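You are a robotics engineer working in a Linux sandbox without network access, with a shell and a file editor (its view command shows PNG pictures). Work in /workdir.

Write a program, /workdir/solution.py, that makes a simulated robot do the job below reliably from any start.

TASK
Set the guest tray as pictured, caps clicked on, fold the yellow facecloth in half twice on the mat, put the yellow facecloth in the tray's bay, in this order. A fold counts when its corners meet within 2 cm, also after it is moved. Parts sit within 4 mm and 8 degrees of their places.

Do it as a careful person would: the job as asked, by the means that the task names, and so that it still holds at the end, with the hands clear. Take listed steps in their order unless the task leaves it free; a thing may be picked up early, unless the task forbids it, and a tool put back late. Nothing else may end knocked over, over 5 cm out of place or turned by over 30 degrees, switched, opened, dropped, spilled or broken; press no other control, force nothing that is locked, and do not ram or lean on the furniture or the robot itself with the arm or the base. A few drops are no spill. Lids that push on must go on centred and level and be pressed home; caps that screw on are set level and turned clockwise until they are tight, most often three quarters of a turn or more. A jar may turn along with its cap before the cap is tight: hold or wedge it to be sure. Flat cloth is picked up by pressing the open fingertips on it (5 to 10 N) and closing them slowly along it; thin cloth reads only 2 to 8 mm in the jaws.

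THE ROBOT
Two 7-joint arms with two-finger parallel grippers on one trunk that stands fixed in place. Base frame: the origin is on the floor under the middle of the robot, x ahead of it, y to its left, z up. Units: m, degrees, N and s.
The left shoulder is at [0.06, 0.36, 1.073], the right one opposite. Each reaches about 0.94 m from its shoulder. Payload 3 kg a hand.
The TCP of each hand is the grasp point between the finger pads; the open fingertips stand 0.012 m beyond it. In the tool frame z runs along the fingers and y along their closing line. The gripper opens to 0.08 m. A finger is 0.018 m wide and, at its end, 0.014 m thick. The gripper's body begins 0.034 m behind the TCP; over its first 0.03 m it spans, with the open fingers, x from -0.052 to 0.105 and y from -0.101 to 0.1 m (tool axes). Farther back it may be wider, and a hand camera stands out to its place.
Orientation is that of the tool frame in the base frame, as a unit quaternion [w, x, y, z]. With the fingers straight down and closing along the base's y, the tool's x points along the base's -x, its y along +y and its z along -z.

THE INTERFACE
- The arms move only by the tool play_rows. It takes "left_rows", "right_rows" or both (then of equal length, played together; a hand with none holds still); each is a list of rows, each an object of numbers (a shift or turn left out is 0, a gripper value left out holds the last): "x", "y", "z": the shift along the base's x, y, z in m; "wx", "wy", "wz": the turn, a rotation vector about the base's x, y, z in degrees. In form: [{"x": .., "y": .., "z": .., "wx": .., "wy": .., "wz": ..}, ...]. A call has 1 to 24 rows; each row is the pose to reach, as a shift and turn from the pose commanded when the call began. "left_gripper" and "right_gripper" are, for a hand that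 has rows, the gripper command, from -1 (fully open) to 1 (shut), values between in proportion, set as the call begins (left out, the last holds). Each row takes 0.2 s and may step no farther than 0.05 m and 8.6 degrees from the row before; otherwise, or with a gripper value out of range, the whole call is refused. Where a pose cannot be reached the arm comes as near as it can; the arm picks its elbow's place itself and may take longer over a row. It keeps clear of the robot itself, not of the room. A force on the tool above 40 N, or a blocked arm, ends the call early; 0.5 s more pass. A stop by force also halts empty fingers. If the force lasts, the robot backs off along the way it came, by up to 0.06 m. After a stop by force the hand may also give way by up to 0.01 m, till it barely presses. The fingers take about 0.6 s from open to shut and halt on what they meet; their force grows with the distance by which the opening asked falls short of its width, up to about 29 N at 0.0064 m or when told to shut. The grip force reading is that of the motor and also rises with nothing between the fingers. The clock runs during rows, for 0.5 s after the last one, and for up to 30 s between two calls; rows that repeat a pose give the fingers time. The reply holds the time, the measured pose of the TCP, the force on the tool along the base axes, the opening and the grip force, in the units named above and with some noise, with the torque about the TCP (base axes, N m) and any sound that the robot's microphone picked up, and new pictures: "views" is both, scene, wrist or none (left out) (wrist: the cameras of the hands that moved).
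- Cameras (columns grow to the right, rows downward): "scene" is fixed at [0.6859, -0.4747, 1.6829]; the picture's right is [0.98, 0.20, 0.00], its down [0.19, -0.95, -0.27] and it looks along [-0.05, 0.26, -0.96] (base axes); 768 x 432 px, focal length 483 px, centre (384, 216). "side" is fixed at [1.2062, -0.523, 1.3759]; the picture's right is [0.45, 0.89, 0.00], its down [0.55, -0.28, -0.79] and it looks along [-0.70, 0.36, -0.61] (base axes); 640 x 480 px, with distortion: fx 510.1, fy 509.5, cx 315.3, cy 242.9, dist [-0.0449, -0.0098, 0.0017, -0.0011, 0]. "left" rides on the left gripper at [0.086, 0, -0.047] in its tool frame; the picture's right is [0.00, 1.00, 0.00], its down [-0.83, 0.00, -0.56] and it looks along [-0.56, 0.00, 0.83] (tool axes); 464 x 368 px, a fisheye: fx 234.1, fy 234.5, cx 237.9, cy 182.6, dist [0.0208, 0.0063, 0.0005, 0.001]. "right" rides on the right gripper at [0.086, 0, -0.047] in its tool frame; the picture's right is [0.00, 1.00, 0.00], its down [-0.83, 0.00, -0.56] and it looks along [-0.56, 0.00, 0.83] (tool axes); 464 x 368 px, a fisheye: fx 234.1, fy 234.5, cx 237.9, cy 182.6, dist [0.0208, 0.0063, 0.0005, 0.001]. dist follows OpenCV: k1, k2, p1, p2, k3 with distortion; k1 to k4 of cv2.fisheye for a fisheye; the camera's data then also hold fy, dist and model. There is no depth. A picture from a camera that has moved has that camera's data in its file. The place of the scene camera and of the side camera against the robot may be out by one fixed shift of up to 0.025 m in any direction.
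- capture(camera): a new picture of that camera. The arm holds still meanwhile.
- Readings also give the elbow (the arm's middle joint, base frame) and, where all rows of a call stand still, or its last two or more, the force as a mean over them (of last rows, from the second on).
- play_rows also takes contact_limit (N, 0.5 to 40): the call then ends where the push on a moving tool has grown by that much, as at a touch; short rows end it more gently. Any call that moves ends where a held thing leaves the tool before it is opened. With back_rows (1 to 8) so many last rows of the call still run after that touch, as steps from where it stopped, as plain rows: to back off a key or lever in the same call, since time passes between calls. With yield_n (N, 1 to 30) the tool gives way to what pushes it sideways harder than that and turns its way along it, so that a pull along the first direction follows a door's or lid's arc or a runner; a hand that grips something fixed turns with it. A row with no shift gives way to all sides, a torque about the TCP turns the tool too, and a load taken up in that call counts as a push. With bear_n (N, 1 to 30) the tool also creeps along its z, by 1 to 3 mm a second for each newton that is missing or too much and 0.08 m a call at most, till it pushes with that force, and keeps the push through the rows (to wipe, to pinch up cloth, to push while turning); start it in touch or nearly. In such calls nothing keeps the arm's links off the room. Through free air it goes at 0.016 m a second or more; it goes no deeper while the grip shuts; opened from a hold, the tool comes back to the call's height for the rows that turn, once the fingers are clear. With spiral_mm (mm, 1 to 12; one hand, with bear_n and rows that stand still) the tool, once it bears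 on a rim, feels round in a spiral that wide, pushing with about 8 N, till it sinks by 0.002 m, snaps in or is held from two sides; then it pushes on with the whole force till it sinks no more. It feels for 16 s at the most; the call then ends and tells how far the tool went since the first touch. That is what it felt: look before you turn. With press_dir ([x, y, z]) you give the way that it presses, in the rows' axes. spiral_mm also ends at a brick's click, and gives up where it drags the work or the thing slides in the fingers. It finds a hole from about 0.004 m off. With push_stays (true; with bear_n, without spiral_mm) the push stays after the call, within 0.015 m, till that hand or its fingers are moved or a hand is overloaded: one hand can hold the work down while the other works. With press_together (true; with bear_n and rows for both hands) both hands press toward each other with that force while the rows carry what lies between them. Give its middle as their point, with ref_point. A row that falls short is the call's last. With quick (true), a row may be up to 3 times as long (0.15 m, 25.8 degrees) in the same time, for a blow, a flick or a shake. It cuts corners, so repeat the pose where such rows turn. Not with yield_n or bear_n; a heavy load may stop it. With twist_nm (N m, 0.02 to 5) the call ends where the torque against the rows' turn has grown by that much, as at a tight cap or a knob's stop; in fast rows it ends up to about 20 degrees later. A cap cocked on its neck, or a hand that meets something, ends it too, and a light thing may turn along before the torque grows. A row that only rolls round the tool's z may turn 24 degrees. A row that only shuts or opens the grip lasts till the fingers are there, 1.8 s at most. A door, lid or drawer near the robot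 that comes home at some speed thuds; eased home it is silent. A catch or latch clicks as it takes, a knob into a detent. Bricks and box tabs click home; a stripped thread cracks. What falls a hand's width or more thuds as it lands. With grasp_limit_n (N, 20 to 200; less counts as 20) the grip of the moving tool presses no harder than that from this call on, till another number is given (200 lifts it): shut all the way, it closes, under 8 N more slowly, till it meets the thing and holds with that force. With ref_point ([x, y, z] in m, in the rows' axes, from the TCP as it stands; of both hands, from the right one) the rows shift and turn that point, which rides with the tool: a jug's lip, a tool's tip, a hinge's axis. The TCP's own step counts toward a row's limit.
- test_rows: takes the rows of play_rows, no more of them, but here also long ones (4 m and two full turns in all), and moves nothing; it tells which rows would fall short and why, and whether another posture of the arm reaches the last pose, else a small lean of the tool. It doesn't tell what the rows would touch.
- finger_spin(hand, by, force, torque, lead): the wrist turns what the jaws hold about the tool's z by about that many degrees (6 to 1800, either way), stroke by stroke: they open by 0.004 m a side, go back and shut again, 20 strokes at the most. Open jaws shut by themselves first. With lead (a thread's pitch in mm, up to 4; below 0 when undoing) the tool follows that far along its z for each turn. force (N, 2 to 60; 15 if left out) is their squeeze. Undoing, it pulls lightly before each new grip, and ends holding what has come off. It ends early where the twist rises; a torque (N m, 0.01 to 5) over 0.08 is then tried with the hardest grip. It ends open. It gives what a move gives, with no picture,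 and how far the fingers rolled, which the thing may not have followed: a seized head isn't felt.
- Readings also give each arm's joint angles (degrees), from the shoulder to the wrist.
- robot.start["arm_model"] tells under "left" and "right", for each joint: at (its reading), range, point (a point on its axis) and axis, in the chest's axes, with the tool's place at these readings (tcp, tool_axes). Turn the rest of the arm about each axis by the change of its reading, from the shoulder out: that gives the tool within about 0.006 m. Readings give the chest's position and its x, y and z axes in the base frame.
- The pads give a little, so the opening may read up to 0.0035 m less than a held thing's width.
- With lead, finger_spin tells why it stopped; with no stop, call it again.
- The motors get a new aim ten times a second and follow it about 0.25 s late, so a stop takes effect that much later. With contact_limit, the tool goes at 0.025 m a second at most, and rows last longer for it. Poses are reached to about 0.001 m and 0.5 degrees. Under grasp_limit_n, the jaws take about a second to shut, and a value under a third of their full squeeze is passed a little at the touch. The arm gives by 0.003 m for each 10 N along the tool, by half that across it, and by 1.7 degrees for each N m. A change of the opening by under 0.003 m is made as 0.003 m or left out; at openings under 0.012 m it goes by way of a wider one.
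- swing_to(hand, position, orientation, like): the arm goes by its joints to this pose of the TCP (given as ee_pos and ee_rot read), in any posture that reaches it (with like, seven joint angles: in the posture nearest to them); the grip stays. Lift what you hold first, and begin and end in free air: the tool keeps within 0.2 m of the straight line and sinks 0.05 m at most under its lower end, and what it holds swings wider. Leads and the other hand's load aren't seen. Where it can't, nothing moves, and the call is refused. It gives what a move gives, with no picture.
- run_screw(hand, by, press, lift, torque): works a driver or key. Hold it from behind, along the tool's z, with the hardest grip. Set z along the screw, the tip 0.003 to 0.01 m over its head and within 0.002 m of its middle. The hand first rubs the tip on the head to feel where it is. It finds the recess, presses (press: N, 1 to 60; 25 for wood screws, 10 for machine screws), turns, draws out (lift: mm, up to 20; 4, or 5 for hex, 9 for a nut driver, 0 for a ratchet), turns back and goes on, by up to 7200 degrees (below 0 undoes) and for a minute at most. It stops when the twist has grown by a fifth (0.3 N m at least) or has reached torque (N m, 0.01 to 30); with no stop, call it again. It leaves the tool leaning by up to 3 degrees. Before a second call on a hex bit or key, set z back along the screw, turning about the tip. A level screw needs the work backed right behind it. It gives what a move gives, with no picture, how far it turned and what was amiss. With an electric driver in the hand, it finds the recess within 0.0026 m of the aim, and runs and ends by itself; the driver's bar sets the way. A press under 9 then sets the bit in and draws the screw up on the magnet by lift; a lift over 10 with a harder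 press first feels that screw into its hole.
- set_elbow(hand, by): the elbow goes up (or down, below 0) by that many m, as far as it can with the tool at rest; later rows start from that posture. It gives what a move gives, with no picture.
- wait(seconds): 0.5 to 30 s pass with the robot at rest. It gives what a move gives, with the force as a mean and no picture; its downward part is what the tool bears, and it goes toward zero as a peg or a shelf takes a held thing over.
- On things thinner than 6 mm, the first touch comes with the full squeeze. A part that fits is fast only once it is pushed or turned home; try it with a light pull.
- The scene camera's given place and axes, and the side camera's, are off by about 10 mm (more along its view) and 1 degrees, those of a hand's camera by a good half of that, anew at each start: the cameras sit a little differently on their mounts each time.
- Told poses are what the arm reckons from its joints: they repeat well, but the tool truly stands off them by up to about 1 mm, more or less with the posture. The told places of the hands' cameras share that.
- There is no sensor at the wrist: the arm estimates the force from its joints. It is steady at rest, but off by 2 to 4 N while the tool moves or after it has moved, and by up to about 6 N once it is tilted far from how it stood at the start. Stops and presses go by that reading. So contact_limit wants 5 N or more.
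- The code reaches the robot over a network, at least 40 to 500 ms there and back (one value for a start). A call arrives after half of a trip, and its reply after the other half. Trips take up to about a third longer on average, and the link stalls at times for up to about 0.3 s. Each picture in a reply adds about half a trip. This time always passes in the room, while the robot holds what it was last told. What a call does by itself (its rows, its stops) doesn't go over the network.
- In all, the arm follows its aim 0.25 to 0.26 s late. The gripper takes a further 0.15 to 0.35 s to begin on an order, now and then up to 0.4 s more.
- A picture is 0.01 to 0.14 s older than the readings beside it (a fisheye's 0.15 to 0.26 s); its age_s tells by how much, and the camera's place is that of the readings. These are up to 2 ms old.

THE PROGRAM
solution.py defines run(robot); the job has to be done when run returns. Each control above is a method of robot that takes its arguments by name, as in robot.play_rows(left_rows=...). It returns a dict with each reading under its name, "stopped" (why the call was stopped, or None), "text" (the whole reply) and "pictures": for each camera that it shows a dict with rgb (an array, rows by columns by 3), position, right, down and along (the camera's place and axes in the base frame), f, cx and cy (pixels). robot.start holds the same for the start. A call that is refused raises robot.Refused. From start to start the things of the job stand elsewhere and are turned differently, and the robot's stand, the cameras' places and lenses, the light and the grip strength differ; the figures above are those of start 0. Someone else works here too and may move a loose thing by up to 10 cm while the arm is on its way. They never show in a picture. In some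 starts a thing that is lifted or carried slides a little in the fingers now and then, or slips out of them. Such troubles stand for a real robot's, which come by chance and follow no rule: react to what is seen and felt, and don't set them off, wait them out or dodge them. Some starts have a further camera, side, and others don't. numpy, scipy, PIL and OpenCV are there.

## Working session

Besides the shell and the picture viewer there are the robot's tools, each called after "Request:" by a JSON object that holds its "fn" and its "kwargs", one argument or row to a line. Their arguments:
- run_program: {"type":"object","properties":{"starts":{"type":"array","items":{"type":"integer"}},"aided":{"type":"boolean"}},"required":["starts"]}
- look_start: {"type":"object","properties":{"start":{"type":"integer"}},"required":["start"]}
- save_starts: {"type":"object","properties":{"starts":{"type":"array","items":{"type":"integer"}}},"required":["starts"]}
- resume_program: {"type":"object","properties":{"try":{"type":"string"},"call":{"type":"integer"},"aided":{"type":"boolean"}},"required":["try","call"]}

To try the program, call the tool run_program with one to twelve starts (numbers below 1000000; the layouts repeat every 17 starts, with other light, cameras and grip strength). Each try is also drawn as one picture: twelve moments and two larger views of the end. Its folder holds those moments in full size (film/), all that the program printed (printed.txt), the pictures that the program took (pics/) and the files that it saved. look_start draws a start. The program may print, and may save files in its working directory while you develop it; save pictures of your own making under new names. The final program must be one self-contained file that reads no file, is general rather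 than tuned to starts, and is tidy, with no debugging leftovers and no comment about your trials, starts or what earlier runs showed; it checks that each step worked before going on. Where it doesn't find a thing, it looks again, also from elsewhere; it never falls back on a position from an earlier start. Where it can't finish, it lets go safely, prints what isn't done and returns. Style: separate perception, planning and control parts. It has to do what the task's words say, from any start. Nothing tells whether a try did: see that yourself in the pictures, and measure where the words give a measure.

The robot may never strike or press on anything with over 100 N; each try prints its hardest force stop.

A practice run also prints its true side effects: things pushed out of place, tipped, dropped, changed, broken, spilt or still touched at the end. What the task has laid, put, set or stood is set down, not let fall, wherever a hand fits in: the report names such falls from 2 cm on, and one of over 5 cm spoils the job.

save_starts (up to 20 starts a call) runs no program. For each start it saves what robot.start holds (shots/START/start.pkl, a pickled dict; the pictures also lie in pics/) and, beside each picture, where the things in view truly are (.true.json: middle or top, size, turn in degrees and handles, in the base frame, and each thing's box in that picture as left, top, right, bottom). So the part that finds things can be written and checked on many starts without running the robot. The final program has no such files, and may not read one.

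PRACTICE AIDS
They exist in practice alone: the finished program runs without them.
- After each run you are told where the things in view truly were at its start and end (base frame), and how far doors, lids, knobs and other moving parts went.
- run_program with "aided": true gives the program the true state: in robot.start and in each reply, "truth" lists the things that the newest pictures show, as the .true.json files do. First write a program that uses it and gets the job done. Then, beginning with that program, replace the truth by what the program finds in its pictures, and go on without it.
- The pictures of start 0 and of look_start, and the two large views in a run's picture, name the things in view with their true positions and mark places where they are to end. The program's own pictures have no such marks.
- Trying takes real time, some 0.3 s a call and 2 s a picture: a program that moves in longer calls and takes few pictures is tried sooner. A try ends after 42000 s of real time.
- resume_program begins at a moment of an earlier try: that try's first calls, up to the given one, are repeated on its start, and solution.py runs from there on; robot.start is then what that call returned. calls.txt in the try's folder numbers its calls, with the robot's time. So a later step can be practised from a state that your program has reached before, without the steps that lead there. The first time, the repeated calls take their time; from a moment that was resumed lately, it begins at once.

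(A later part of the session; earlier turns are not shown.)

```bash
cd /workdir && cat src/e_plan.py
```

```text
# ======================================================================================
# Planning: reach, clearance and grasps
# ======================================================================================

FULL_OPENING, FINGERTIP, HOVER = 0.08, 0.012, 0.08
CAMERA_IN_HAND, CAMERA_ALONG = np.array([0.086, 0.0, -0.047]), np.array([-0.563, 0.0, 0.826])
WRIST_BEHIND, WRIST_ASIDE, WRIST_RADIUS = 0.207, 0.088, 0.07
CRAMPED_STRETCH, LEAST_STRETCH, EASY_STRETCH, FULL_STRETCH = 0.25, 0.38, 0.71, 0.7185
WRIST_TURN, WORKING_TURN = (-100.0, 198.0), 45.0
HANDED = {"left": -1, "right": 1}
LANE_EDGE, PARKING_END = -0.018, 0.1
BOARD = np.array([[x, BOARD_FOOT + s * np.sin(np.radians(BOARD_LEAN)), s * np.cos(np.radians(BOARD_LEAN))]
                  for x in np.linspace(*BOARD_SPAN, 24) for s in np.linspace(0, BOARD_LENGTH, 33)])


def viewpoint(xy, height, yaw, pitch):
    """The hand pose whose camera looks at a spot on the table from that height."""
    axes = Frame.of_hand(pose((0, 0), 0, yaw, pitch)).axes
    along = axes @ CAMERA_ALONG
    position = np.array([*xy, 0]) + along * height / along[2] - axes @ CAMERA_IN_HAND
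    return pose(position, position[2], yaw, pitch)


def overhead(xy, height, yaw):
    """A hand pose whose camera is straight above a spot."""
    return viewpoint(xy + height / 4 * direction(yaw), height, yaw, -20)


@dataclass
class Arm:
    """Where an arm can take its hand."""
    shoulder: np.ndarray
    side: str = "right"

    def outward(self, point):
        return heading(point[:2] - self.shoulder[:2])

    def wrist(self, hand_pose):
        hand = Frame.of_hand(hand_pose)
        toward = hand.local(self.shoulder)[:2]
        return hand([*toward * WRIST_ASIDE / length(toward), -WRIST_BEHIND])

    def bulk(self, hand_pose):
        """Points round the hand's body and its wrist."""
        body = [resample(rectangle(0.08, 0.101, z, (0.028, 0)), 0.03) for z in (-0.034, -0.07, -0.11)]
        return np.vstack([Frame.of_hand(hand_pose)(np.vstack(body)), self.wrist(hand_pose) + circle(WRIST_RADIUS, 0, count=12)])

    def stretch(self, hand_pose):
        return length(self.wrist(hand_pose) - self.shoulder)

    def wound(self, hand_pose):
        """The same pose with its yaw in the wrist's range, or None if the wrist cannot turn there."""
        low, high = sorted(HANDED[self.side] * np.array(WRIST_TURN))
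        turn = wrap(hand_pose[3] - self.outward(hand_pose), (low + high) / 2)
        if not low <= turn <= high:
            return None
        return np.array([*hand_pose[:3], self.outward(hand_pose) + turn, *hand_pose[4:]])

    def looking_at(self, xy, height, turn, pitch):
        """A viewpoint with the hand turned by that much from outward, or less if that would cramp the arm."""
        for turn in np.linspace(turn, 0, 10):
            hand_pose = viewpoint(xy, height, self.outward(np.array(xy)) + turn, pitch)
            if self.stretch(hand_pose) > LEAST_STRETCH:
                break
        return self.within_reach(hand_pose)

    def eased(self, hand_pose):
        """The pose, leaning toward the shoulder or away from it if the arm would be cramped or stretched."""
        way = direction(self.outward(hand_pose) - hand_pose[3])
        lean = np.array([0, 0, 0, 0, *way]) * (-1 if self.stretch(hand_pose) < LEAST_STRETCH else 1)
        for degrees in range(0, 40, 2):
            if CRAMPED_STRETCH < self.stretch(hand_pose + degrees * lean) < EASY_STRETCH - 0.02:
                break
        return hand_pose + degrees * lean

    def within_reach(self, hand_pose):
        """The pose, drawn in toward the shoulder if the arm is too short for it, or eased if the arm would be cramped."""
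        if self.stretch(hand_pose) < CRAMPED_STRETCH:
            return self.eased(hand_pose)
        inward = pose(-0.005 * direction(self.outward(hand_pose)), 0, 0)
        while self.stretch(hand_pose) > FULL_STRETCH:
            hand_pose = hand_pose + inward
        return hand_pose


def hand_boxes(opening):
    """The hand as boxes (low corner, high corner) in the tool frame, with y folded over."""
    gap = opening / 2
    return np.array([[[-0.009, gap, -0.004], [0.009, gap + 0.014, FINGERTIP]],
                     [[-0.01, gap, -0.012], [0.01, gap + 0.02, -0.004]],
                     [[-0.01, gap, -0.034], [0.01, gap + 0.027, -0.012]],
                     [[-0.052, 0.0, -0.11], [0.105, 0.101, -0.034]],
                     [[-0.06, 0.0, -0.26], [0.06, 0.06, -0.11]]])


def clearance(arm, hand_pose, opening, points):
    """The gap between the hand or wrist and the nearest of the points; negative where they overlap."""
    if not len(points):
        return np.inf
    local = Frame.of_hand(hand_pose).local(points)
    local[:, 1] = np.abs(local[:, 1])
    boxes = hand_boxes(opening)[:, :, None]
    hand = np.maximum(boxes[:, 0] - local, local - boxes[:, 1]).max(axis=2).min()
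    return min(hand, np.linalg.norm(points - arm.wrist(hand_pose), axis=1).min() - WRIST_RADIUS)


def hand_corners(hand_pose, opening):
    """The corners of the hand's boxes, a row of them for each box."""
    corners = [list(product(box[:, 0], [*box[:, 1], *-box[:, 1]], box[:, 2])) for box in hand_boxes(opening)]
    return Frame.of_hand(hand_pose)(corners)


def fixtures(scene):
    return np.vstack([BOARD, scene.tray(np.vstack(TRAY_RIMS)), scene.clutter])


def obstacles(scene, without=()):
    parts = [frame(part.shape.skin) for part, frame in scene.frames().items() if part not in without]
    return np.vstack([fixtures(scene), *parts])


@dataclass(frozen=True, eq=False)
class Grasp:
    """A way to hold a part: the hand's pose in the part's frame, and the jaws' opening and final width.

    A fitting grasp leaves the part free to go into its place in the tray. A grasp for a part that
    has fallen over names the pitch of the hand at which to put it down again.
    """
    pose: np.ndarray
    opening: float
    width: float
    fitting: bool
    cost: float = 0.0
    skew: float = 0.0
    end_pitch: float = None

    def on(self, frame, shut=False):
        return (frame @ Frame.of_hand(self.pose + [0, 0, 0, 0 if shut else self.skew, 0, 0])).hand_pose(0)

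    def held(self):
        """The part's frame in the tool frame."""
        return Frame.of_hand(self.pose).inverse()


GRIP_HEIGHT = {BOTTLE: 0.055, CAP: 0.0165, POT: 0.036, LID: 0.017, DISH: 0.0245, REST: 0.0185, SOAP: 0.0185}

# For a fallen part: where on its axis to hold it (to stand it up, not below the first spot), how far the hand
# may lean as it puts it down, and from what tilt the part comes to stand by itself.
RIGHTING = {BOTTLE: ((0.055, 0.078, 0.035, 0.018), -80, 10), POT: ((0.036, 0.016), -62, 28),
            CAP: ((0.0085,), -52, 38), LID: ((0.011,), -75, 45)}


def upright_grasps(shape):
    """Grasps from straight above, as (spot, height, yaw, width, margins of the opening, fitting)."""
    height = GRIP_HEIGHT[shape]
    if shape.is_round:
        return [((0, 0), height, yaw, 2 * shape.radius, (0.022, 0.012), True) for yaw in range(0, 360, 15)]
    long, short = shape.half
    grasps = []
    for turn in (0, 180):
        grasps.append(((0, 0), height, 90 + turn, 2 * long, (0.016, 0.009), True))
        grasps.append(((0, 0), height, turn, 2 * short, (0.022, 0.009), True))
        grasps.append(((0, 0), 0.0155, 90 + turn, 2 * long, (0.016, 0.009), False))
        for x in (0.0, 0.012 - long, long - 0.012):
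            grasps.append(((x, 0), 0.0155, turn, 2 * short, (0.022, 0.009), False))
            if shape.hollow:
                grasps += [((0.75 * x, side * (short - 0.0015)), 0.0215, turn, 0.003, (0.014, 0.009), False) for side in (-1, 1)]
    return grasps


def righting_grasps(shape):
    """Grasps of a round part that lies on its side or its head: to stand it up, or else to lay it down in a handier way."""
    heights, steepest, settles = RIGHTING[shape]
    pitches, grasps = (-166, -159, -150, -130, -105, -90, -80, -70, -57, 70, 90), []
    for height, pitch, yaw, short, margin in product(heights, pitches, range(0, 360, 20), (0.004, 0.008, 0.014), (0.026, 0.012)):
        stands = -pitch <= settles - steepest and pitch < 0 and height >= heights[0]
        end_pitch = max(pitch if stands else pitch - 90 * np.sign(pitch), steepest)
        level = shape.height - min(height, heights[0]) if pitch < -120 else height
        spot, width = Frame.of_hand(pose((0, 0), level, yaw, pitch))([0, 0, -short]), shape.width_at(level)
        cost = (3 + abs(pitch + 65) / 10 if stands else 11 + 2 * (pitch < -160)) + 200 * short - 40 * margin + 4 * (height > heights[0])
        grasps.append(Grasp(pose(spot, spot[2], yaw, pitch), width + margin, width, False, cost, 0.0, end_pitch))
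    return grasps


def grasps_of(shape):
    """All grasps of a shape: also leaning ones, which reach farther, and skewed ones, which turn it as they shut."""
    grasps = righting_grasps(shape) if shape.is_round else []
    for spot, height, yaw, width, margins, fitting in upright_grasps(shape):
        for pitch in (0, -15, -25, -35, -45, 15):
            leaning = pose(spot, height, yaw, pitch)
            leaning = raised(leaning, max(0.0015 - hand_corners(leaning, 0)[0, :, 2].min(), 0))
            if hand_corners(leaning, 0)[3, :, 2].min() < 0.004:
                continue
            cost = abs(pitch) / 15 + 40 * length(spot) + 0.3 * (fitting and not shape.is_round)
            grasps += [Grasp(leaning, min(width + margin, 0.08), width, fitting and not pitch, cost + 0.7 * k)
                       for k, margin in enumerate(margins)]
            if shape is REST and pitch < 0:
                grasps += [Grasp(leaning, min(width + 0.03, 0.08), width, False, cost + 3, skew) for skew in (-18, 18)]
    return grasps


GRASPS = {shape: grasps_of(shape) for shape in GRIP_HEIGHT}


@dataclass
class Move:
    """Take a part with a grasp and put it at a frame: into its place, or aside."""
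    part: Part
    grasp: Grasp
    goal: Frame
    final: bool


class Planner:
    """Chooses grasps, places to put things and routes for one arm."""

    def __init__(self, scene, arm):
        self.scene, self.arm = scene, arm
        self.misses = defaultdict(list)

    def strain(self, hand_pose, opening, points, least=0.0015):
        """The cost of a hand pose: higher when it is tight or stretched, infinite when it will not do."""
        hand_pose = self.arm.wound(hand_pose)
        if hand_pose is None or not CRAMPED_STRETCH - 0.02 < (stretch := self.arm.stretch(hand_pose)) < FULL_STRETCH:
            return np.inf
        gap = clearance(self.arm, hand_pose, opening, points)
        if gap < least:
            return np.inf
        turn = abs(hand_pose[3] - self.arm.outward(hand_pose) - WORKING_TURN)
        return 200 * max(0.009 - gap, 0) + 400 * max(stretch - EASY_STRETCH, 0) + turn / 150

    def _over_ground(self, hand_pose, opening):
        corners = hand_corners(hand_pose, opening).reshape(-1, 3)
        return (corners[:, 2] - self.scene.support(corners[:, :2])).min()

    def _best_goal(self, grasp, goals, points, least):
        costs = [self.strain(grasp.on(goal, shut=True), grasp.width + 0.007, points, least) for goal in goals]
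        return min(costs), goals[int(np.argmin(costs))]

    def _picks(self, part, grasps, points):
        """The grasps that can be made where the part stands, the easiest first.

        Those are preferred that have a free view of it, keep off the cloth and have not missed it there before.
        """
        frame, picks = self.scene.frames()[part], []
        for grasp in grasps:
            lean = 180 - (frame @ Frame.of_hand(grasp.pose)).tilt
            misses = sum(length(xy - frame.xy) < 0.01 for xy in self.misses.get(grasp, ()))
            if misses > grasp.fitting or lean > 48 or self._over_ground(hand_pose := grasp.on(frame), grasp.opening) < 0.0003:
                continue
            if np.isfinite(cost := grasp.cost + self.strain(hand_pose, grasp.opening, points)):
                camera = Frame.of_hand(raised(hand_pose, HOVER))(CAMERA_IN_HAND)
                hidden = distance_to_segment(points, frame([0, 0, part.shape.height]), camera).min() < 0.012
                snags = clearance(self.arm, hand_pose, grasp.opening, self.scene.cloth * [1, 1, 0.2]) < 0.006
                picks.append((cost + 2 * hidden + 6 * snags + abs(hand_pose[5]) / 12 + 3 * misses, grasp))
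        return sorted(picks, key=lambda pick: pick[0])

    def _placing(self, part, grasp):
        """The cost of putting a part into its place with a grasp, and the easiest frame for that."""
        place = self.scene.place_of(part)
        goals = [place @ Frame.level(0, 0, 0, yaw) for yaw in (range(0, 360, 15) if part.shape.is_round else (0, 180))]
        return self._best_goal(grasp, goals, obstacles(self.scene, [part, part.base]), -0.001)

    def into_place(self, part):
        """Moves that take the part straight to its place, the easiest first."""
        moves = []
        for cost, grasp in self._picks(part, [grasp for grasp in GRASPS[part.shape] if grasp.fitting], obstacles(self.scene, [part]))[:6]:
            extra, goal = self._placing(part, grasp)
            if np.isfinite(extra):
                moves.append((cost + extra, Move(part, grasp, goal, True)))
        return [move for _, move in sorted(moves, key=lambda entry: entry[0])]

    def toward_place(self, part):
        """Moves that take the part to its place, or else to a spot where it can be held fit for that, or else make room for it."""
        return self.into_place(part) or self.aside(part) or self.unblock(part)

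    def free_spots(self, part, near, keep_out):
        """Spots on the table or in the tray's bay with room all round, the nearest first."""
        points = np.vstack([obstacles(self.scene, [part])[len(BOARD):], self.scene.cloth])[::3, :2]
        on_table = Chart((0.2, TABLE_FRONT + 0.07), (0.5, 0.1), 0.02).xy.reshape(-1, 2)
        in_bay = self.scene.tray(with_height(Chart((-0.04, -0.04), (0.05, 0.05), 0.04).xy.reshape(-1, 2), 0))[:, :2]
        spots = [xy for xy in [*on_table[~self.scene.over_tray(on_table, 0.03)], *in_bay]
                 if not keep_out(xy) and self.arm.stretch(pose(xy, 0.02, 0)) < EASY_STRETCH - 0.04]
        room = [np.linalg.norm(points - xy, axis=1).min() - part.shape.radius for xy in spots]
        costs = [length(xy - near) + 6 * max(0.055 - gap, 0) + 0.2 * self.scene.over_tray(xy) for xy, gap in zip(spots, room)]
        return [spots[k] for k in np.argsort(costs) if room[k] > 0.012]

    def _rests(self, part, grasp, frame, xy):
        """Frames in which a part that is taken from that frame may be put down on a spot."""
        ground = self.scene.support(xy)
        if grasp.end_pitch is None:
            yaws = frame.yaw + np.array([0, -30, 30, -90, 90]) if part.shape.is_round else wrap(np.array([0, 90]), frame.yaw, 180)
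            return [Frame.level(*xy, ground, yaw) for yaw in yaws]
        rests = []
        for turn in (175, 195, 150, 125, 100):
            hand_pose = pose(xy, 0, self.arm.outward(xy) + turn, grasp.end_pitch)
            lowest = min((Frame.of_hand(hand_pose) @ grasp.held())(part.shape.skin)[:, 2].min(),
                         hand_corners(hand_pose, grasp.opening)[..., 2].min() - 0.005)
            rests.append(Frame.of_hand(raised(hand_pose, ground - lowest)) @ grasp.held())
        return rests

    def resting(self, part, grasp, frame, keep_out=lambda xy: False):
        """The move that puts a held part from that frame on a free spot where it can be gripped fit for its place, or None."""
        points = obstacles(self.scene, [part])
        fitting = [other for other in GRASPS[part.shape] if other.fitting and (part.shape.is_round or np.isfinite(self._placing(part, other)[0]))]
        spots = self.free_spots(part, frame.xy, keep_out)
        for xy in spots[::2] + spots[1::2]:
            cost, goal = self._best_goal(grasp, self._rests(part, grasp, frame, xy), points, 0.004)
            upright = Frame.level(*xy, self.scene.support(xy), goal.yaw)
            if np.isfinite(cost) and any(self.strain(other.on(upright), other.opening, points, 0.006) < 2 for other in fitting):
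                return Move(part, grasp, goal, False)
        return None

    def aside(self, part, keep_out=lambda xy: False):
        """Moves that put the part on a free spot in easy reach."""
        picks = self._picks(part, GRASPS[part.shape], obstacles(self.scene, [part]))[:4]
        return [move for _, grasp in picks if (move := self.resting(part, grasp, self.scene.frames()[part], keep_out))]

    def out_of_lane(self, part):
        """Moves that put the part out of the tray's way; a low one may ride along in the bay, away from the wall that is gripped."""
        may_ride = part.shape.height < 0.03
        return self.aside(part, lambda xy: xy[1] > LANE_EDGE - 0.04 and not (may_ride and self.scene.over_tray(xy - [0.06, 0])))

    def unblock(self, part):
        """Moves that put aside another part which is in the way of taking this one."""
        laden = [other.base for other in self.scene.placed]
        others = {other: frame(other.shape.skin) for other, frame in self.scene.frames().items()
                  if other is not part and (other in self.scene.loose or (other.shape is BOTTLE and other not in laden))}
        choices = []
        for cost, grasp in self._picks(part, GRASPS[part.shape], obstacles(self.scene, [part, *others]))[:40]:
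            hand_pose = grasp.on(self.scene.loose[part])
            blockers = [other for other, skin in others.items() if clearance(self.arm, hand_pose, grasp.opening, skin) < 0.002]
            choices.append((cost + 4 * len(blockers), blockers))
        near = self.scene.loose[part].xy
        for _, blockers in sorted(choices, key=lambda choice: choice[0]):
            for other in blockers:
                if moves := self.aside(other, lambda xy: length(xy - near) < 0.16 or (abs(xy[1] - near[1]) < 0.09 and near[0] > 0.3)):
                    return moves
        return []

    def route(self, start, goal, opening, load=None):
        """A way up, across and down. With a load (part, frame in the tool) it goes round things and stays as low as it can."""
        points = np.vstack([obstacles(self.scene), self.scene.cloth])
        corners = [start, self._detour(start, goal, points, load[0].shape.radius), goal] if load else [start, goal]
        way = [start] + [step for a, b in zip(corners, corners[1:]) for step in line(a, b, 2 * steps_between(a, b, 0.024 if load else 0.036))]
        lowest = min(start[2], goal[2], 0.02) if load else max(start[2], goal[2])
        heights = [next((z for z in np.arange(lowest, 0.5, 0.006) if self._passes(at_height(step, z), opening, points, load)), 0.5)
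                   for step in way]
        heights[0], heights[-1] = max(heights[0], min(start[2], goal[2])), max(heights[-1], goal[2])
        heights = ndimage.maximum_filter1d(heights, 5 if load else 2 * len(way))
        route = [at_height(step, z) for step, z in zip(way[::2], heights[::2])]
        route[:1] = line(start, route[0], steps_between(start, route[0], 0.024)) * bool(abs(heights[0] - start[2]) > 0.001)
        return [self.arm.within_reach(step) for step in route] + [goal] * bool(heights[-1] > goal[2])

    def _detour(self, start, goal, points, radius):
        """The pose by which a load of that radius passes over the least."""
        chart = Chart((-0.2, -0.25), (0.7, 0.25), 0.005)
        cells = np.round((points[:, :2] - chart.low) / chart.cell).astype(int).clip(0, np.array(chart.xy.shape[1::-1]) - 1)
        heights = np.zeros(chart.xy.shape[:2], np.float32)
        np.maximum.at(heights, (cells[:, 1], cells[:, 0]), points[:, 2])
        heights = cv2.dilate(heights, disc(round((radius + 0.01) / chart.cell)))
        spots = np.vstack([(start + goal)[:2] / 2, Chart((0.0, -0.12), (0.5, 0.13), 0.02).xy.reshape(-1, 2)])
        reach = max(length((end - [*self.arm.shoulder, 0, 0, 0])[:2]) for end in (start, goal))
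        spots = spots[np.linalg.norm(spots - self.arm.shoulder[:2], axis=1) <= max(reach, 0.72)]
        costs, legs = 0, []
        for end in (start[:2], goal[:2]):
            legs.append(np.linalg.norm(spots - end, axis=1) + 1e-6)
            cells = (np.linspace(end, spots, 40) - chart.low) / chart.cell
            costs += legs[-1] * (0.02 + ndimage.map_coordinates(heights, cells.T[::-1], order=0).mean(axis=1))
        best = np.argmin(costs)
        between = start + (goal - start) * legs[0][best] / (legs[0][best] + legs[1][best])
        return np.array([*spots[best], *between[2:]])

    def _passes(self, hand_pose, opening, points, load):
        hand_pose = self.arm.within_reach(hand_pose)
        if load:
            skin = (Frame.of_hand(hand_pose) @ load[1])(load[0].shape.skin)
            middle = skin[:, :2].mean(0)
            near = np.linalg.norm(points[:, :2] - middle, axis=1) < np.linalg.norm(skin[:, :2] - middle, axis=1).max() + 0.008
            below = points[near, 2].max(initial=float(self.scene.support(middle)))
            if skin[:, 2].min() < below + 0.014 or self._over_ground(hand_pose, opening) < 0.01:
                return False
        return clearance(self.arm, hand_pose, opening, points) > 0.004

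    def parking(self, cloth):
        """Where to take a heap with that footprint, and where to leave it clear of the tray's lane."""
        middle = cloth.mean(0)
        yaw = wrap(heading(np.linalg.svd(cloth - middle, full_matrices=False)[2][0]), 0, 180)
        local = Frame.level(*middle, 0, yaw).local(np.column_stack([cloth, 0 * cloth[:, 0]]))
        waist = np.array([0, np.median(local[np.abs(local[:, 0]) < 0.02, 1]), 0])
        parts = np.array([frame.xy for frame in self.scene.loose.values()] + [[1.0, 0.0]])
        reach = np.linalg.norm(local - waist, axis=1).max()

        def cost(goal):
            xy = goal(local - waist)[:, :2]
            crowding = max(reach + 0.04 - np.linalg.norm(parts - goal.xy, axis=1).min(), 0)
            return (3 * max(xy[:, 1].max() - LANE_EDGE + 0.02, 0) + 3 * crowding + max(TABLE_FRONT - xy[:, 1].min(), 0)
                    + max(TABLE_END - xy[:, 0].min(), 0) + 0.1 * length(goal.xy - [-0.02, -0.1]))

        goals = [Frame.level(x, y, 0, turn) for x in np.arange(-0.08, 0.01, 0.01) for y in np.arange(-0.14, -0.07, 0.01)
                 for turn in range(-20, 21, 5)]
        return Frame.level(*middle, 0, yaw) @ Frame.level(*waist, 0), min(goals, key=cost)
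```

```bash
cd /workdir && cat src/e_plan2.py
```

```text
# ======================================================================================
# Planning: the cloth
# ======================================================================================

PINCH_OPENING, PINCH_HEIGHT = 0.044, 0.018
OVER_BOARD, TOW_LAG = 0.28, 0.095
TOW_LANE = np.array([[-0.17, 0.02, 0.06], [-0.12, 0.017, 0.085], [-0.052, 0.01, 0.085], [0.008, 0.003, 0.05]])
LEAST_SPAN, EDGE_SPAN = 0.15, 0.24
LEAST_SLIDE, SLIDE_GAIN = 0.007, 1.25
LAY_FROM, LAY_TO = np.array([0.22, -0.025, 0.31]), np.array([-0.085, -0.025, 0.032])
LAY_FROM_ONE, LAY_TO_ONE = (0.24, -0.15), (-0.11, 0.08)


@dataclass(frozen=True)
class Nip:
    """A pinch at the edge of so many layers, so far in.

    The hand tilts for its outer finger to reach under them all, and sweeps inward as it shuts
    so that its inner finger does not draw the top layer out of line.
    Where the fingertips may miss the cloth, they hover over the ground: they would judder along it.
    """
    layers: int
    opening: float
    inset: float
    press: float
    tilt: float = 0.0
    sweep: float = 0.0
    hover: float = 0.0

    @property
    def surface(self):
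        return MAT_TOP + self.layers * CLOTH_THICKNESS


@dataclass(frozen=True)
class Stack:
    """The folded cloth on a ground of that height. Its corners meet on the sides at some turns from its open edge.

    For each turn, the aim tells how far beyond the bottom corner the top one is best laid, since the inner layers stand out.
    Corners that are seen up to the fair gap apart will do.
    """
    layers: int
    ground: float
    aims: dict
    fair: float

    @property
    def surface(self):
        return self.ground + self.layers * CLOTH_THICKNESS

    def slides(self, corners):
        """The spots and shifts of the slides that bring the top corners to their aims. Sliding four layers back would ruck them."""
        for aim, corner in zip(self.aims.values(), corners):
            short = (corner.under[0] - corner.top) @ corner.axes[0] + aim
            if LEAST_SLIDE < (abs(short) if self.layers == 2 else short) < 0.08 / self.layers:
                yield corner.top - [0.03 + np.clip(-short, 0, 0.025), 0.035] @ corner.axes, SLIDE_GAIN * short * corner.axes[0]


@dataclass(frozen=True)
class Fold:
    """A fold in half: the flap travels toward a heading. Each hand is given with the share of the edge that it pinches and its lead.

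    It stops short of the other edge by that lead, since the pinched hem unrolls when it is let go.
    The skew lays the flap to the left: the next fold pushes its inner layer out the other way.
    """
    way: float
    hands: tuple
    nip: Nip
    skew: float
    stack: Stack


ONE_LAYER = Nip(1, 0.044, 0.016, 8)
LOOSE_TIP = Nip(1, 0.044, 0.0, 8, hover=0.0025)
BUNCH = Nip(2, 0.06, 0.0, 10, hover=0.002)
TWO_LAYERS = Nip(2, 0.054, 0.016, 12, 9, 0.027)
FOUR_LAYERS = Nip(4, 0.076, 0.027, 12, 10, 0.016)
HALVED = Stack(2, MAT_TOP, {90: -0.003, -90: 0.006}, 0.021)
QUARTERED = Stack(4, MAT_TOP, {-90: -0.002}, 0.0185)
STOWED = Stack(4, TRAY_FLOOR, {-90: -0.005}, 0.019)
FIRST_FOLD = Fold(180, (("right", 0.085, 0.052), ("left", 0.915, 0.065)), ONE_LAYER, 0.009, HALVED)
SECOND_FOLD = Fold(-90, (("right", 0.52, 0.042),), TWO_LAYERS, 0.0, QUARTERED)


def tilted(hand_pose, way, tilt):
    """The pose, rolled so that the fingers point toward a heading along which the jaws close."""
    return np.array([*hand_pose[:5], tilt * np.sign(wrap(way - hand_pose[3]))])


def side_by_side(middle, z, course, span):
    """Both hands with their cameras outward; course is the heading from the right to the left one."""
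    half = span / 2 * direction(course)
    return {"left": pose(middle + half, z, course - 180), "right": pose(middle - half, z, course)}


class ClothPlanner:
    """Chooses where the hands pinch the cloth, and the ways they carry it. A station is a pose for each hand."""

    def __init__(self, scene, arms, left_rest):
        self.scene, self.arms, self.left_rest = scene, arms, left_rest
        self.chance = np.random.default_rng(0)

    def routes(self, stations):
        """The stations as a route for each hand."""
        return {side: [self.arms[side].eased(station[side]) for station in stations] for side in stations[0]}

    def approach(self, poses):
        """The stations that lead to a pinch: first the right hand stands over its spot, then the left one."""
        over = {side: at_height(hand_pose, OVER_BOARD if len(poses) == 2 else 0.1) for side, hand_pose in poses.items()}
        return [{**over, "left": self.left_rest}] * (len(poses) == 2) + [over, poses]

    def is_clear(self, stations):
        """Whether the hands keep off each other, and off all that stands on the bench, along these stations."""
        points = obstacles(self.scene)
        paths = {side: [step for start, end in zip(route, route[1:]) for step in line(start, end, 4)]
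                 for side, route in self.routes(stations).items()}
        for station in (dict(zip(paths, steps)) for steps in zip(*paths.values())):
            for side, hand_pose in station.items():
                others = [self.arms[other].bulk(station[other]) for other in station if other != side]
                if (clearance(self.arms[side], hand_pose, PINCH_OPENING, points) < 0.002
                        or any(clearance(self.arms[side], hand_pose, PINCH_OPENING, bulk) < 0.012 for bulk in others)):
                    return False
        return True

    def pinch(self, side, choices):
        """The cost and the pose of the easiest of these pinches, leaning if the room or the reach asks for it."""
        planner, points = Planner(self.scene, self.arms[side]), obstacles(self.scene)
        for pitch in (0, -10, 10, -20, 20):
            poses = [hand_pose + [0, 0, 0, 0, pitch, 0] for hand_pose in choices]
            costs = [planner.strain(hand_pose, PINCH_OPENING, points, 0.003) for hand_pose in poses]
            if np.isfinite(min(costs)):
                return (min(costs) + abs(pitch) / 8) / 10, self.arms[side].wound(poses[np.argmin(costs)])
        return np.inf, None

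    @staticmethod
    def spot(sight, tip, yaw):
        """The spot nearest to a tip with cloth between the fingers and table under them, and how far off it is."""
        cells = Chart(tip.xy - 0.08, tip.xy + 0.08, 0.002).xy.reshape(-1, 2)
        cells = cells[np.all(cells > np.array([TABLE_END, TABLE_FRONT]) + 0.025, axis=1) & (cells[:, 0] < MAT_HALF[0] + 0.005)]
        cells = cells[sight.covers(cells)]
        jaws = Frame.level(0, 0, 0, yaw)(rectangle(0.006, 0.015, 0))[:, :2]
        costs = (np.linalg.norm(cells - tip.xy - 0.021 * direction(tip.inward), axis=1)
                 + 0.004 * np.sum(~sight.covers(cells[:, None] + jaws), axis=1))
        return (cells[np.argmin(costs)], costs.min()) if len(cells) else (tip.xy, np.inf)

    def _pair(self, sight, left, right, released):
        """The cost and the poses of pinching these tips with the left and the right hand."""
        course = wrap(heading(left.xy - right.xy), 100)
        (left, left_off), (right, right_off) = (self.spot(sight, tip, course) for tip in (left, right))
        room = min(distance_to_segment(left, self.arms["right"].shoulder[:2], right),
                   distance_to_segment(right, self.arms["left"].shoulder[:2], left))
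        if room < 0.13 or length(left - right) < LEAST_SPAN:
            return np.inf, None
        left_cost, left_pose = self.pinch("left", [pose(left, PINCH_HEIGHT, course - 180)])
        right_cost, right_pose = self.pinch("right", [pose(right, PINCH_HEIGHT, course)])
        cost = left_cost + right_cost + 12 * (left_off + right_off) + 5 * max(0.17 - room, 0)
        if not np.isfinite(cost) or abs(right_pose[3] - course) + abs(left_pose[3] - course + 180) > 1:
            return np.inf, None
        if released and max(length(left - released["left"]), length(right - released["right"])) < 0.07:
            cost += 1.0
        return cost, {"left": left_pose, "right": right_pose}

    def opening_grips(self, sight, doubt, released):
        """Pinches that may open the cloth up, the likeliest first: two corners of one edge if such show.

        The two spots that the hands have just released would only give the same heap again.
        """
        tips = sorted(sight.tips, key=lambda tip: -tip.merit)[:7]
        choices = []
        for tip in tips:
            for other in tips:
                if length(tip.xy - other.xy) > LEAST_SPAN:
                    cost, poses = self._pair(sight, tip, other, released)
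                    choices.append((cost - sight.promise(tip, other), poses))
            for yaw in (tip.inward - 90, tip.inward):
                xy, off = self.spot(sight, tip, yaw)
                cost, hand_pose = self.pinch("right", [pose(xy, PINCH_HEIGHT, yaw + turn) for turn in (0, 180)])
                choices.append((cost + 12 * off - tip.merit + 2.2, {"right": hand_pose}))
        choices = [(cost + doubt * self.chance.normal(), poses) for cost, poses in choices if np.isfinite(cost)]
        return [poses for _, poses in sorted(choices, key=lambda choice: choice[0])]

    @staticmethod
    def hanging(poses):
        """The stations that lift the pinched cloth clear and bring it to where it is laid down from."""
        if len(poses) == 1:
            return [{"right": at_height(poses["right"], 0.2)}, {"right": pose(LAY_FROM_ONE, 0.37, 135)}]
        left, right = poses["left"][:2], poses["right"][:2]
        middle, course = (left + right) / 2, wrap(heading(left - right), 100)
        span = np.clip(0.9 * length(left - right), LEAST_SPAN, EDGE_SPAN - 0.035)
        return [side_by_side(middle + (LAY_FROM[:2] - middle) * k ** 2, LAY_FROM[2] * k ** 0.6, course + (90 - course) * k, span)
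                for k in (0.2, 0.4, 0.6, 0.8, 1)]

    @staticmethod
    def stretching(span):
        return [side_by_side(LAY_FROM[:2], LAY_FROM[2], 90, span)]

    @staticmethod
    def laying(span=None):
        """The stations that lay the hanging cloth down, drawing it along a little; from one hand if there is no span."""
        if span is None:
            return [{"right": step} for step in line(pose(LAY_FROM_ONE, 0.37, 135), pose(LAY_TO_ONE, 0.032, 135), 4)]
        return [side_by_side(step[:2], step[2], 90, span) for step in line(LAY_FROM, LAY_TO, 4)]

    def nipping(self, side, edge, share, nip, turns):
        """The pose for a pinch at that share of an edge, with the hand at one of these turns from the way in, or None."""
        way = heading(edge[1] - edge[0]) + 90
        xy = edge[0] + share * (edge[1] - edge[0]) + nip.inset * direction(way)
        return self.pinch(side, [tilted(pose(xy, nip.surface + FINGERTIP, way + turn), way, nip.tilt) for turn in turns])[1]

    def folding(self, sight, fold, anchors=None):
        """The pinch for a fold and the stations of the arc that carries the flap over, or None if it cannot be made.

        Each hand goes by the corner next to it and the one that this has to meet: the anchors, or else those in the outline.
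        """
        edges = sight.edges(fold.way)
        poses, starts, ends = {}, {}, {}
        for side, share, lead in fold.hands:
            poses[side] = self.nipping(side, edges[0], share, fold.nip, [-90 * HANDED[side]] if len(fold.hands) == 2 else [-90, 90])
            if poses[side] is None:
                return None
            corner, goal = anchors or edges[:, round(share)]
            way = heading(goal - corner)
            starts[side] = poses[side] + pose((fold.nip.sweep + 0.008) * direction(way), 0, 0)
            aside = (starts[side][:2] - corner) @ direction(way + 90) + fold.skew
            xy = Frame.level(*goal, 0, way)([-lead, aside, 0])
            ends[side] = tilted(pose(xy, 2 * fold.nip.surface + 0.014, poses[side][3]), way, -2 * fold.nip.tilt)
        arc = [{side: raised(starts[side] + (ends[side] - starts[side]) * (1 - np.cos(angle)) / 2, 0.085 * np.sin(angle)) for side in poses}
               for angle in np.linspace(0, np.pi, 9)[1:]]
        return poses, arc

    def close_look(self, spot, yaw):
        """The lowest pose from which the right hand can look down on a spot, turned from that yaw only if need be."""
        arm, points = self.arms["right"], obstacles(self.scene)
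        for height, turn in product(np.arange(0.14, 0.26, 0.03), sorted(range(-165, 181, 15), key=abs)):
            hand_pose = arm.wound(overhead(spot, height, yaw + turn))
            if (hand_pose is not None and CRAMPED_STRETCH < arm.stretch(hand_pose) < EASY_STRETCH
                    and clearance(arm, hand_pose, FULL_OPENING, points) > 0.012):
                return hand_pose
        return arm.within_reach(overhead(spot, 0.27, yaw))

    def stowing(self, sight):
        """The pinch at the last fold's back and the stations that tow the cloth into the bay, or None.

        Its open edge trails on the ground all the way: if it hung free, its layers would fan out and get tucked under.
        The hand turns no sooner than the cloth swings in behind it.
        """
        back, _ = sight.edges(SECOND_FOLD.way)
        hand_pose = self.nipping("right", back, 0.5, FOUR_LAYERS, [-90])
        if hand_pose is None:
            return None
        lane = self.scene.tray(TOW_LANE)
        start, corner = (np.array([hand_pose[0], y, lane[0, 2]]) for y in (hand_pose[1], lane[0, 1]))
        bend = [(1 - k) ** 2 * start + 2 * k * (1 - k) * corner + k ** 2 * lane[0] for k in np.linspace(0.15, 0.83, 5)]
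        stations, course, last = [], hand_pose[3] - 90, start
        for point, tilt in zip([*bend, *lane], [0] * 7 + [5, 12]):
            course, last = wrap(heading((point - last)[:2] + TOW_LAG * direction(course)), course), point
            stations.append({"right": tilted(pose(point, point[2], course + 90), course, tilt)})
        return {"right": hand_pose}, stations

    def fetching(self, sight):
        """A pinch in the middle of the cloth and the stations that carry it to the middle of the mat, or None."""
        height = PINCH_HEIGHT + self.scene.support(sight.middle) + 2 * CLOTH_THICKNESS
        hand_pose = self.pinch("right", [pose(sight.middle, height, yaw) for yaw in range(0, 360, 30)])[1]
        if hand_pose is None:
            return None
        stations = [at_height(hand_pose, 0.3), pose((0.06, -0.04), 0.3, hand_pose[3]), pose((-0.03, -0.02), 0.05, hand_pose[3])]
        return {"right": hand_pose}, [{"right": step} for step in stations]
```

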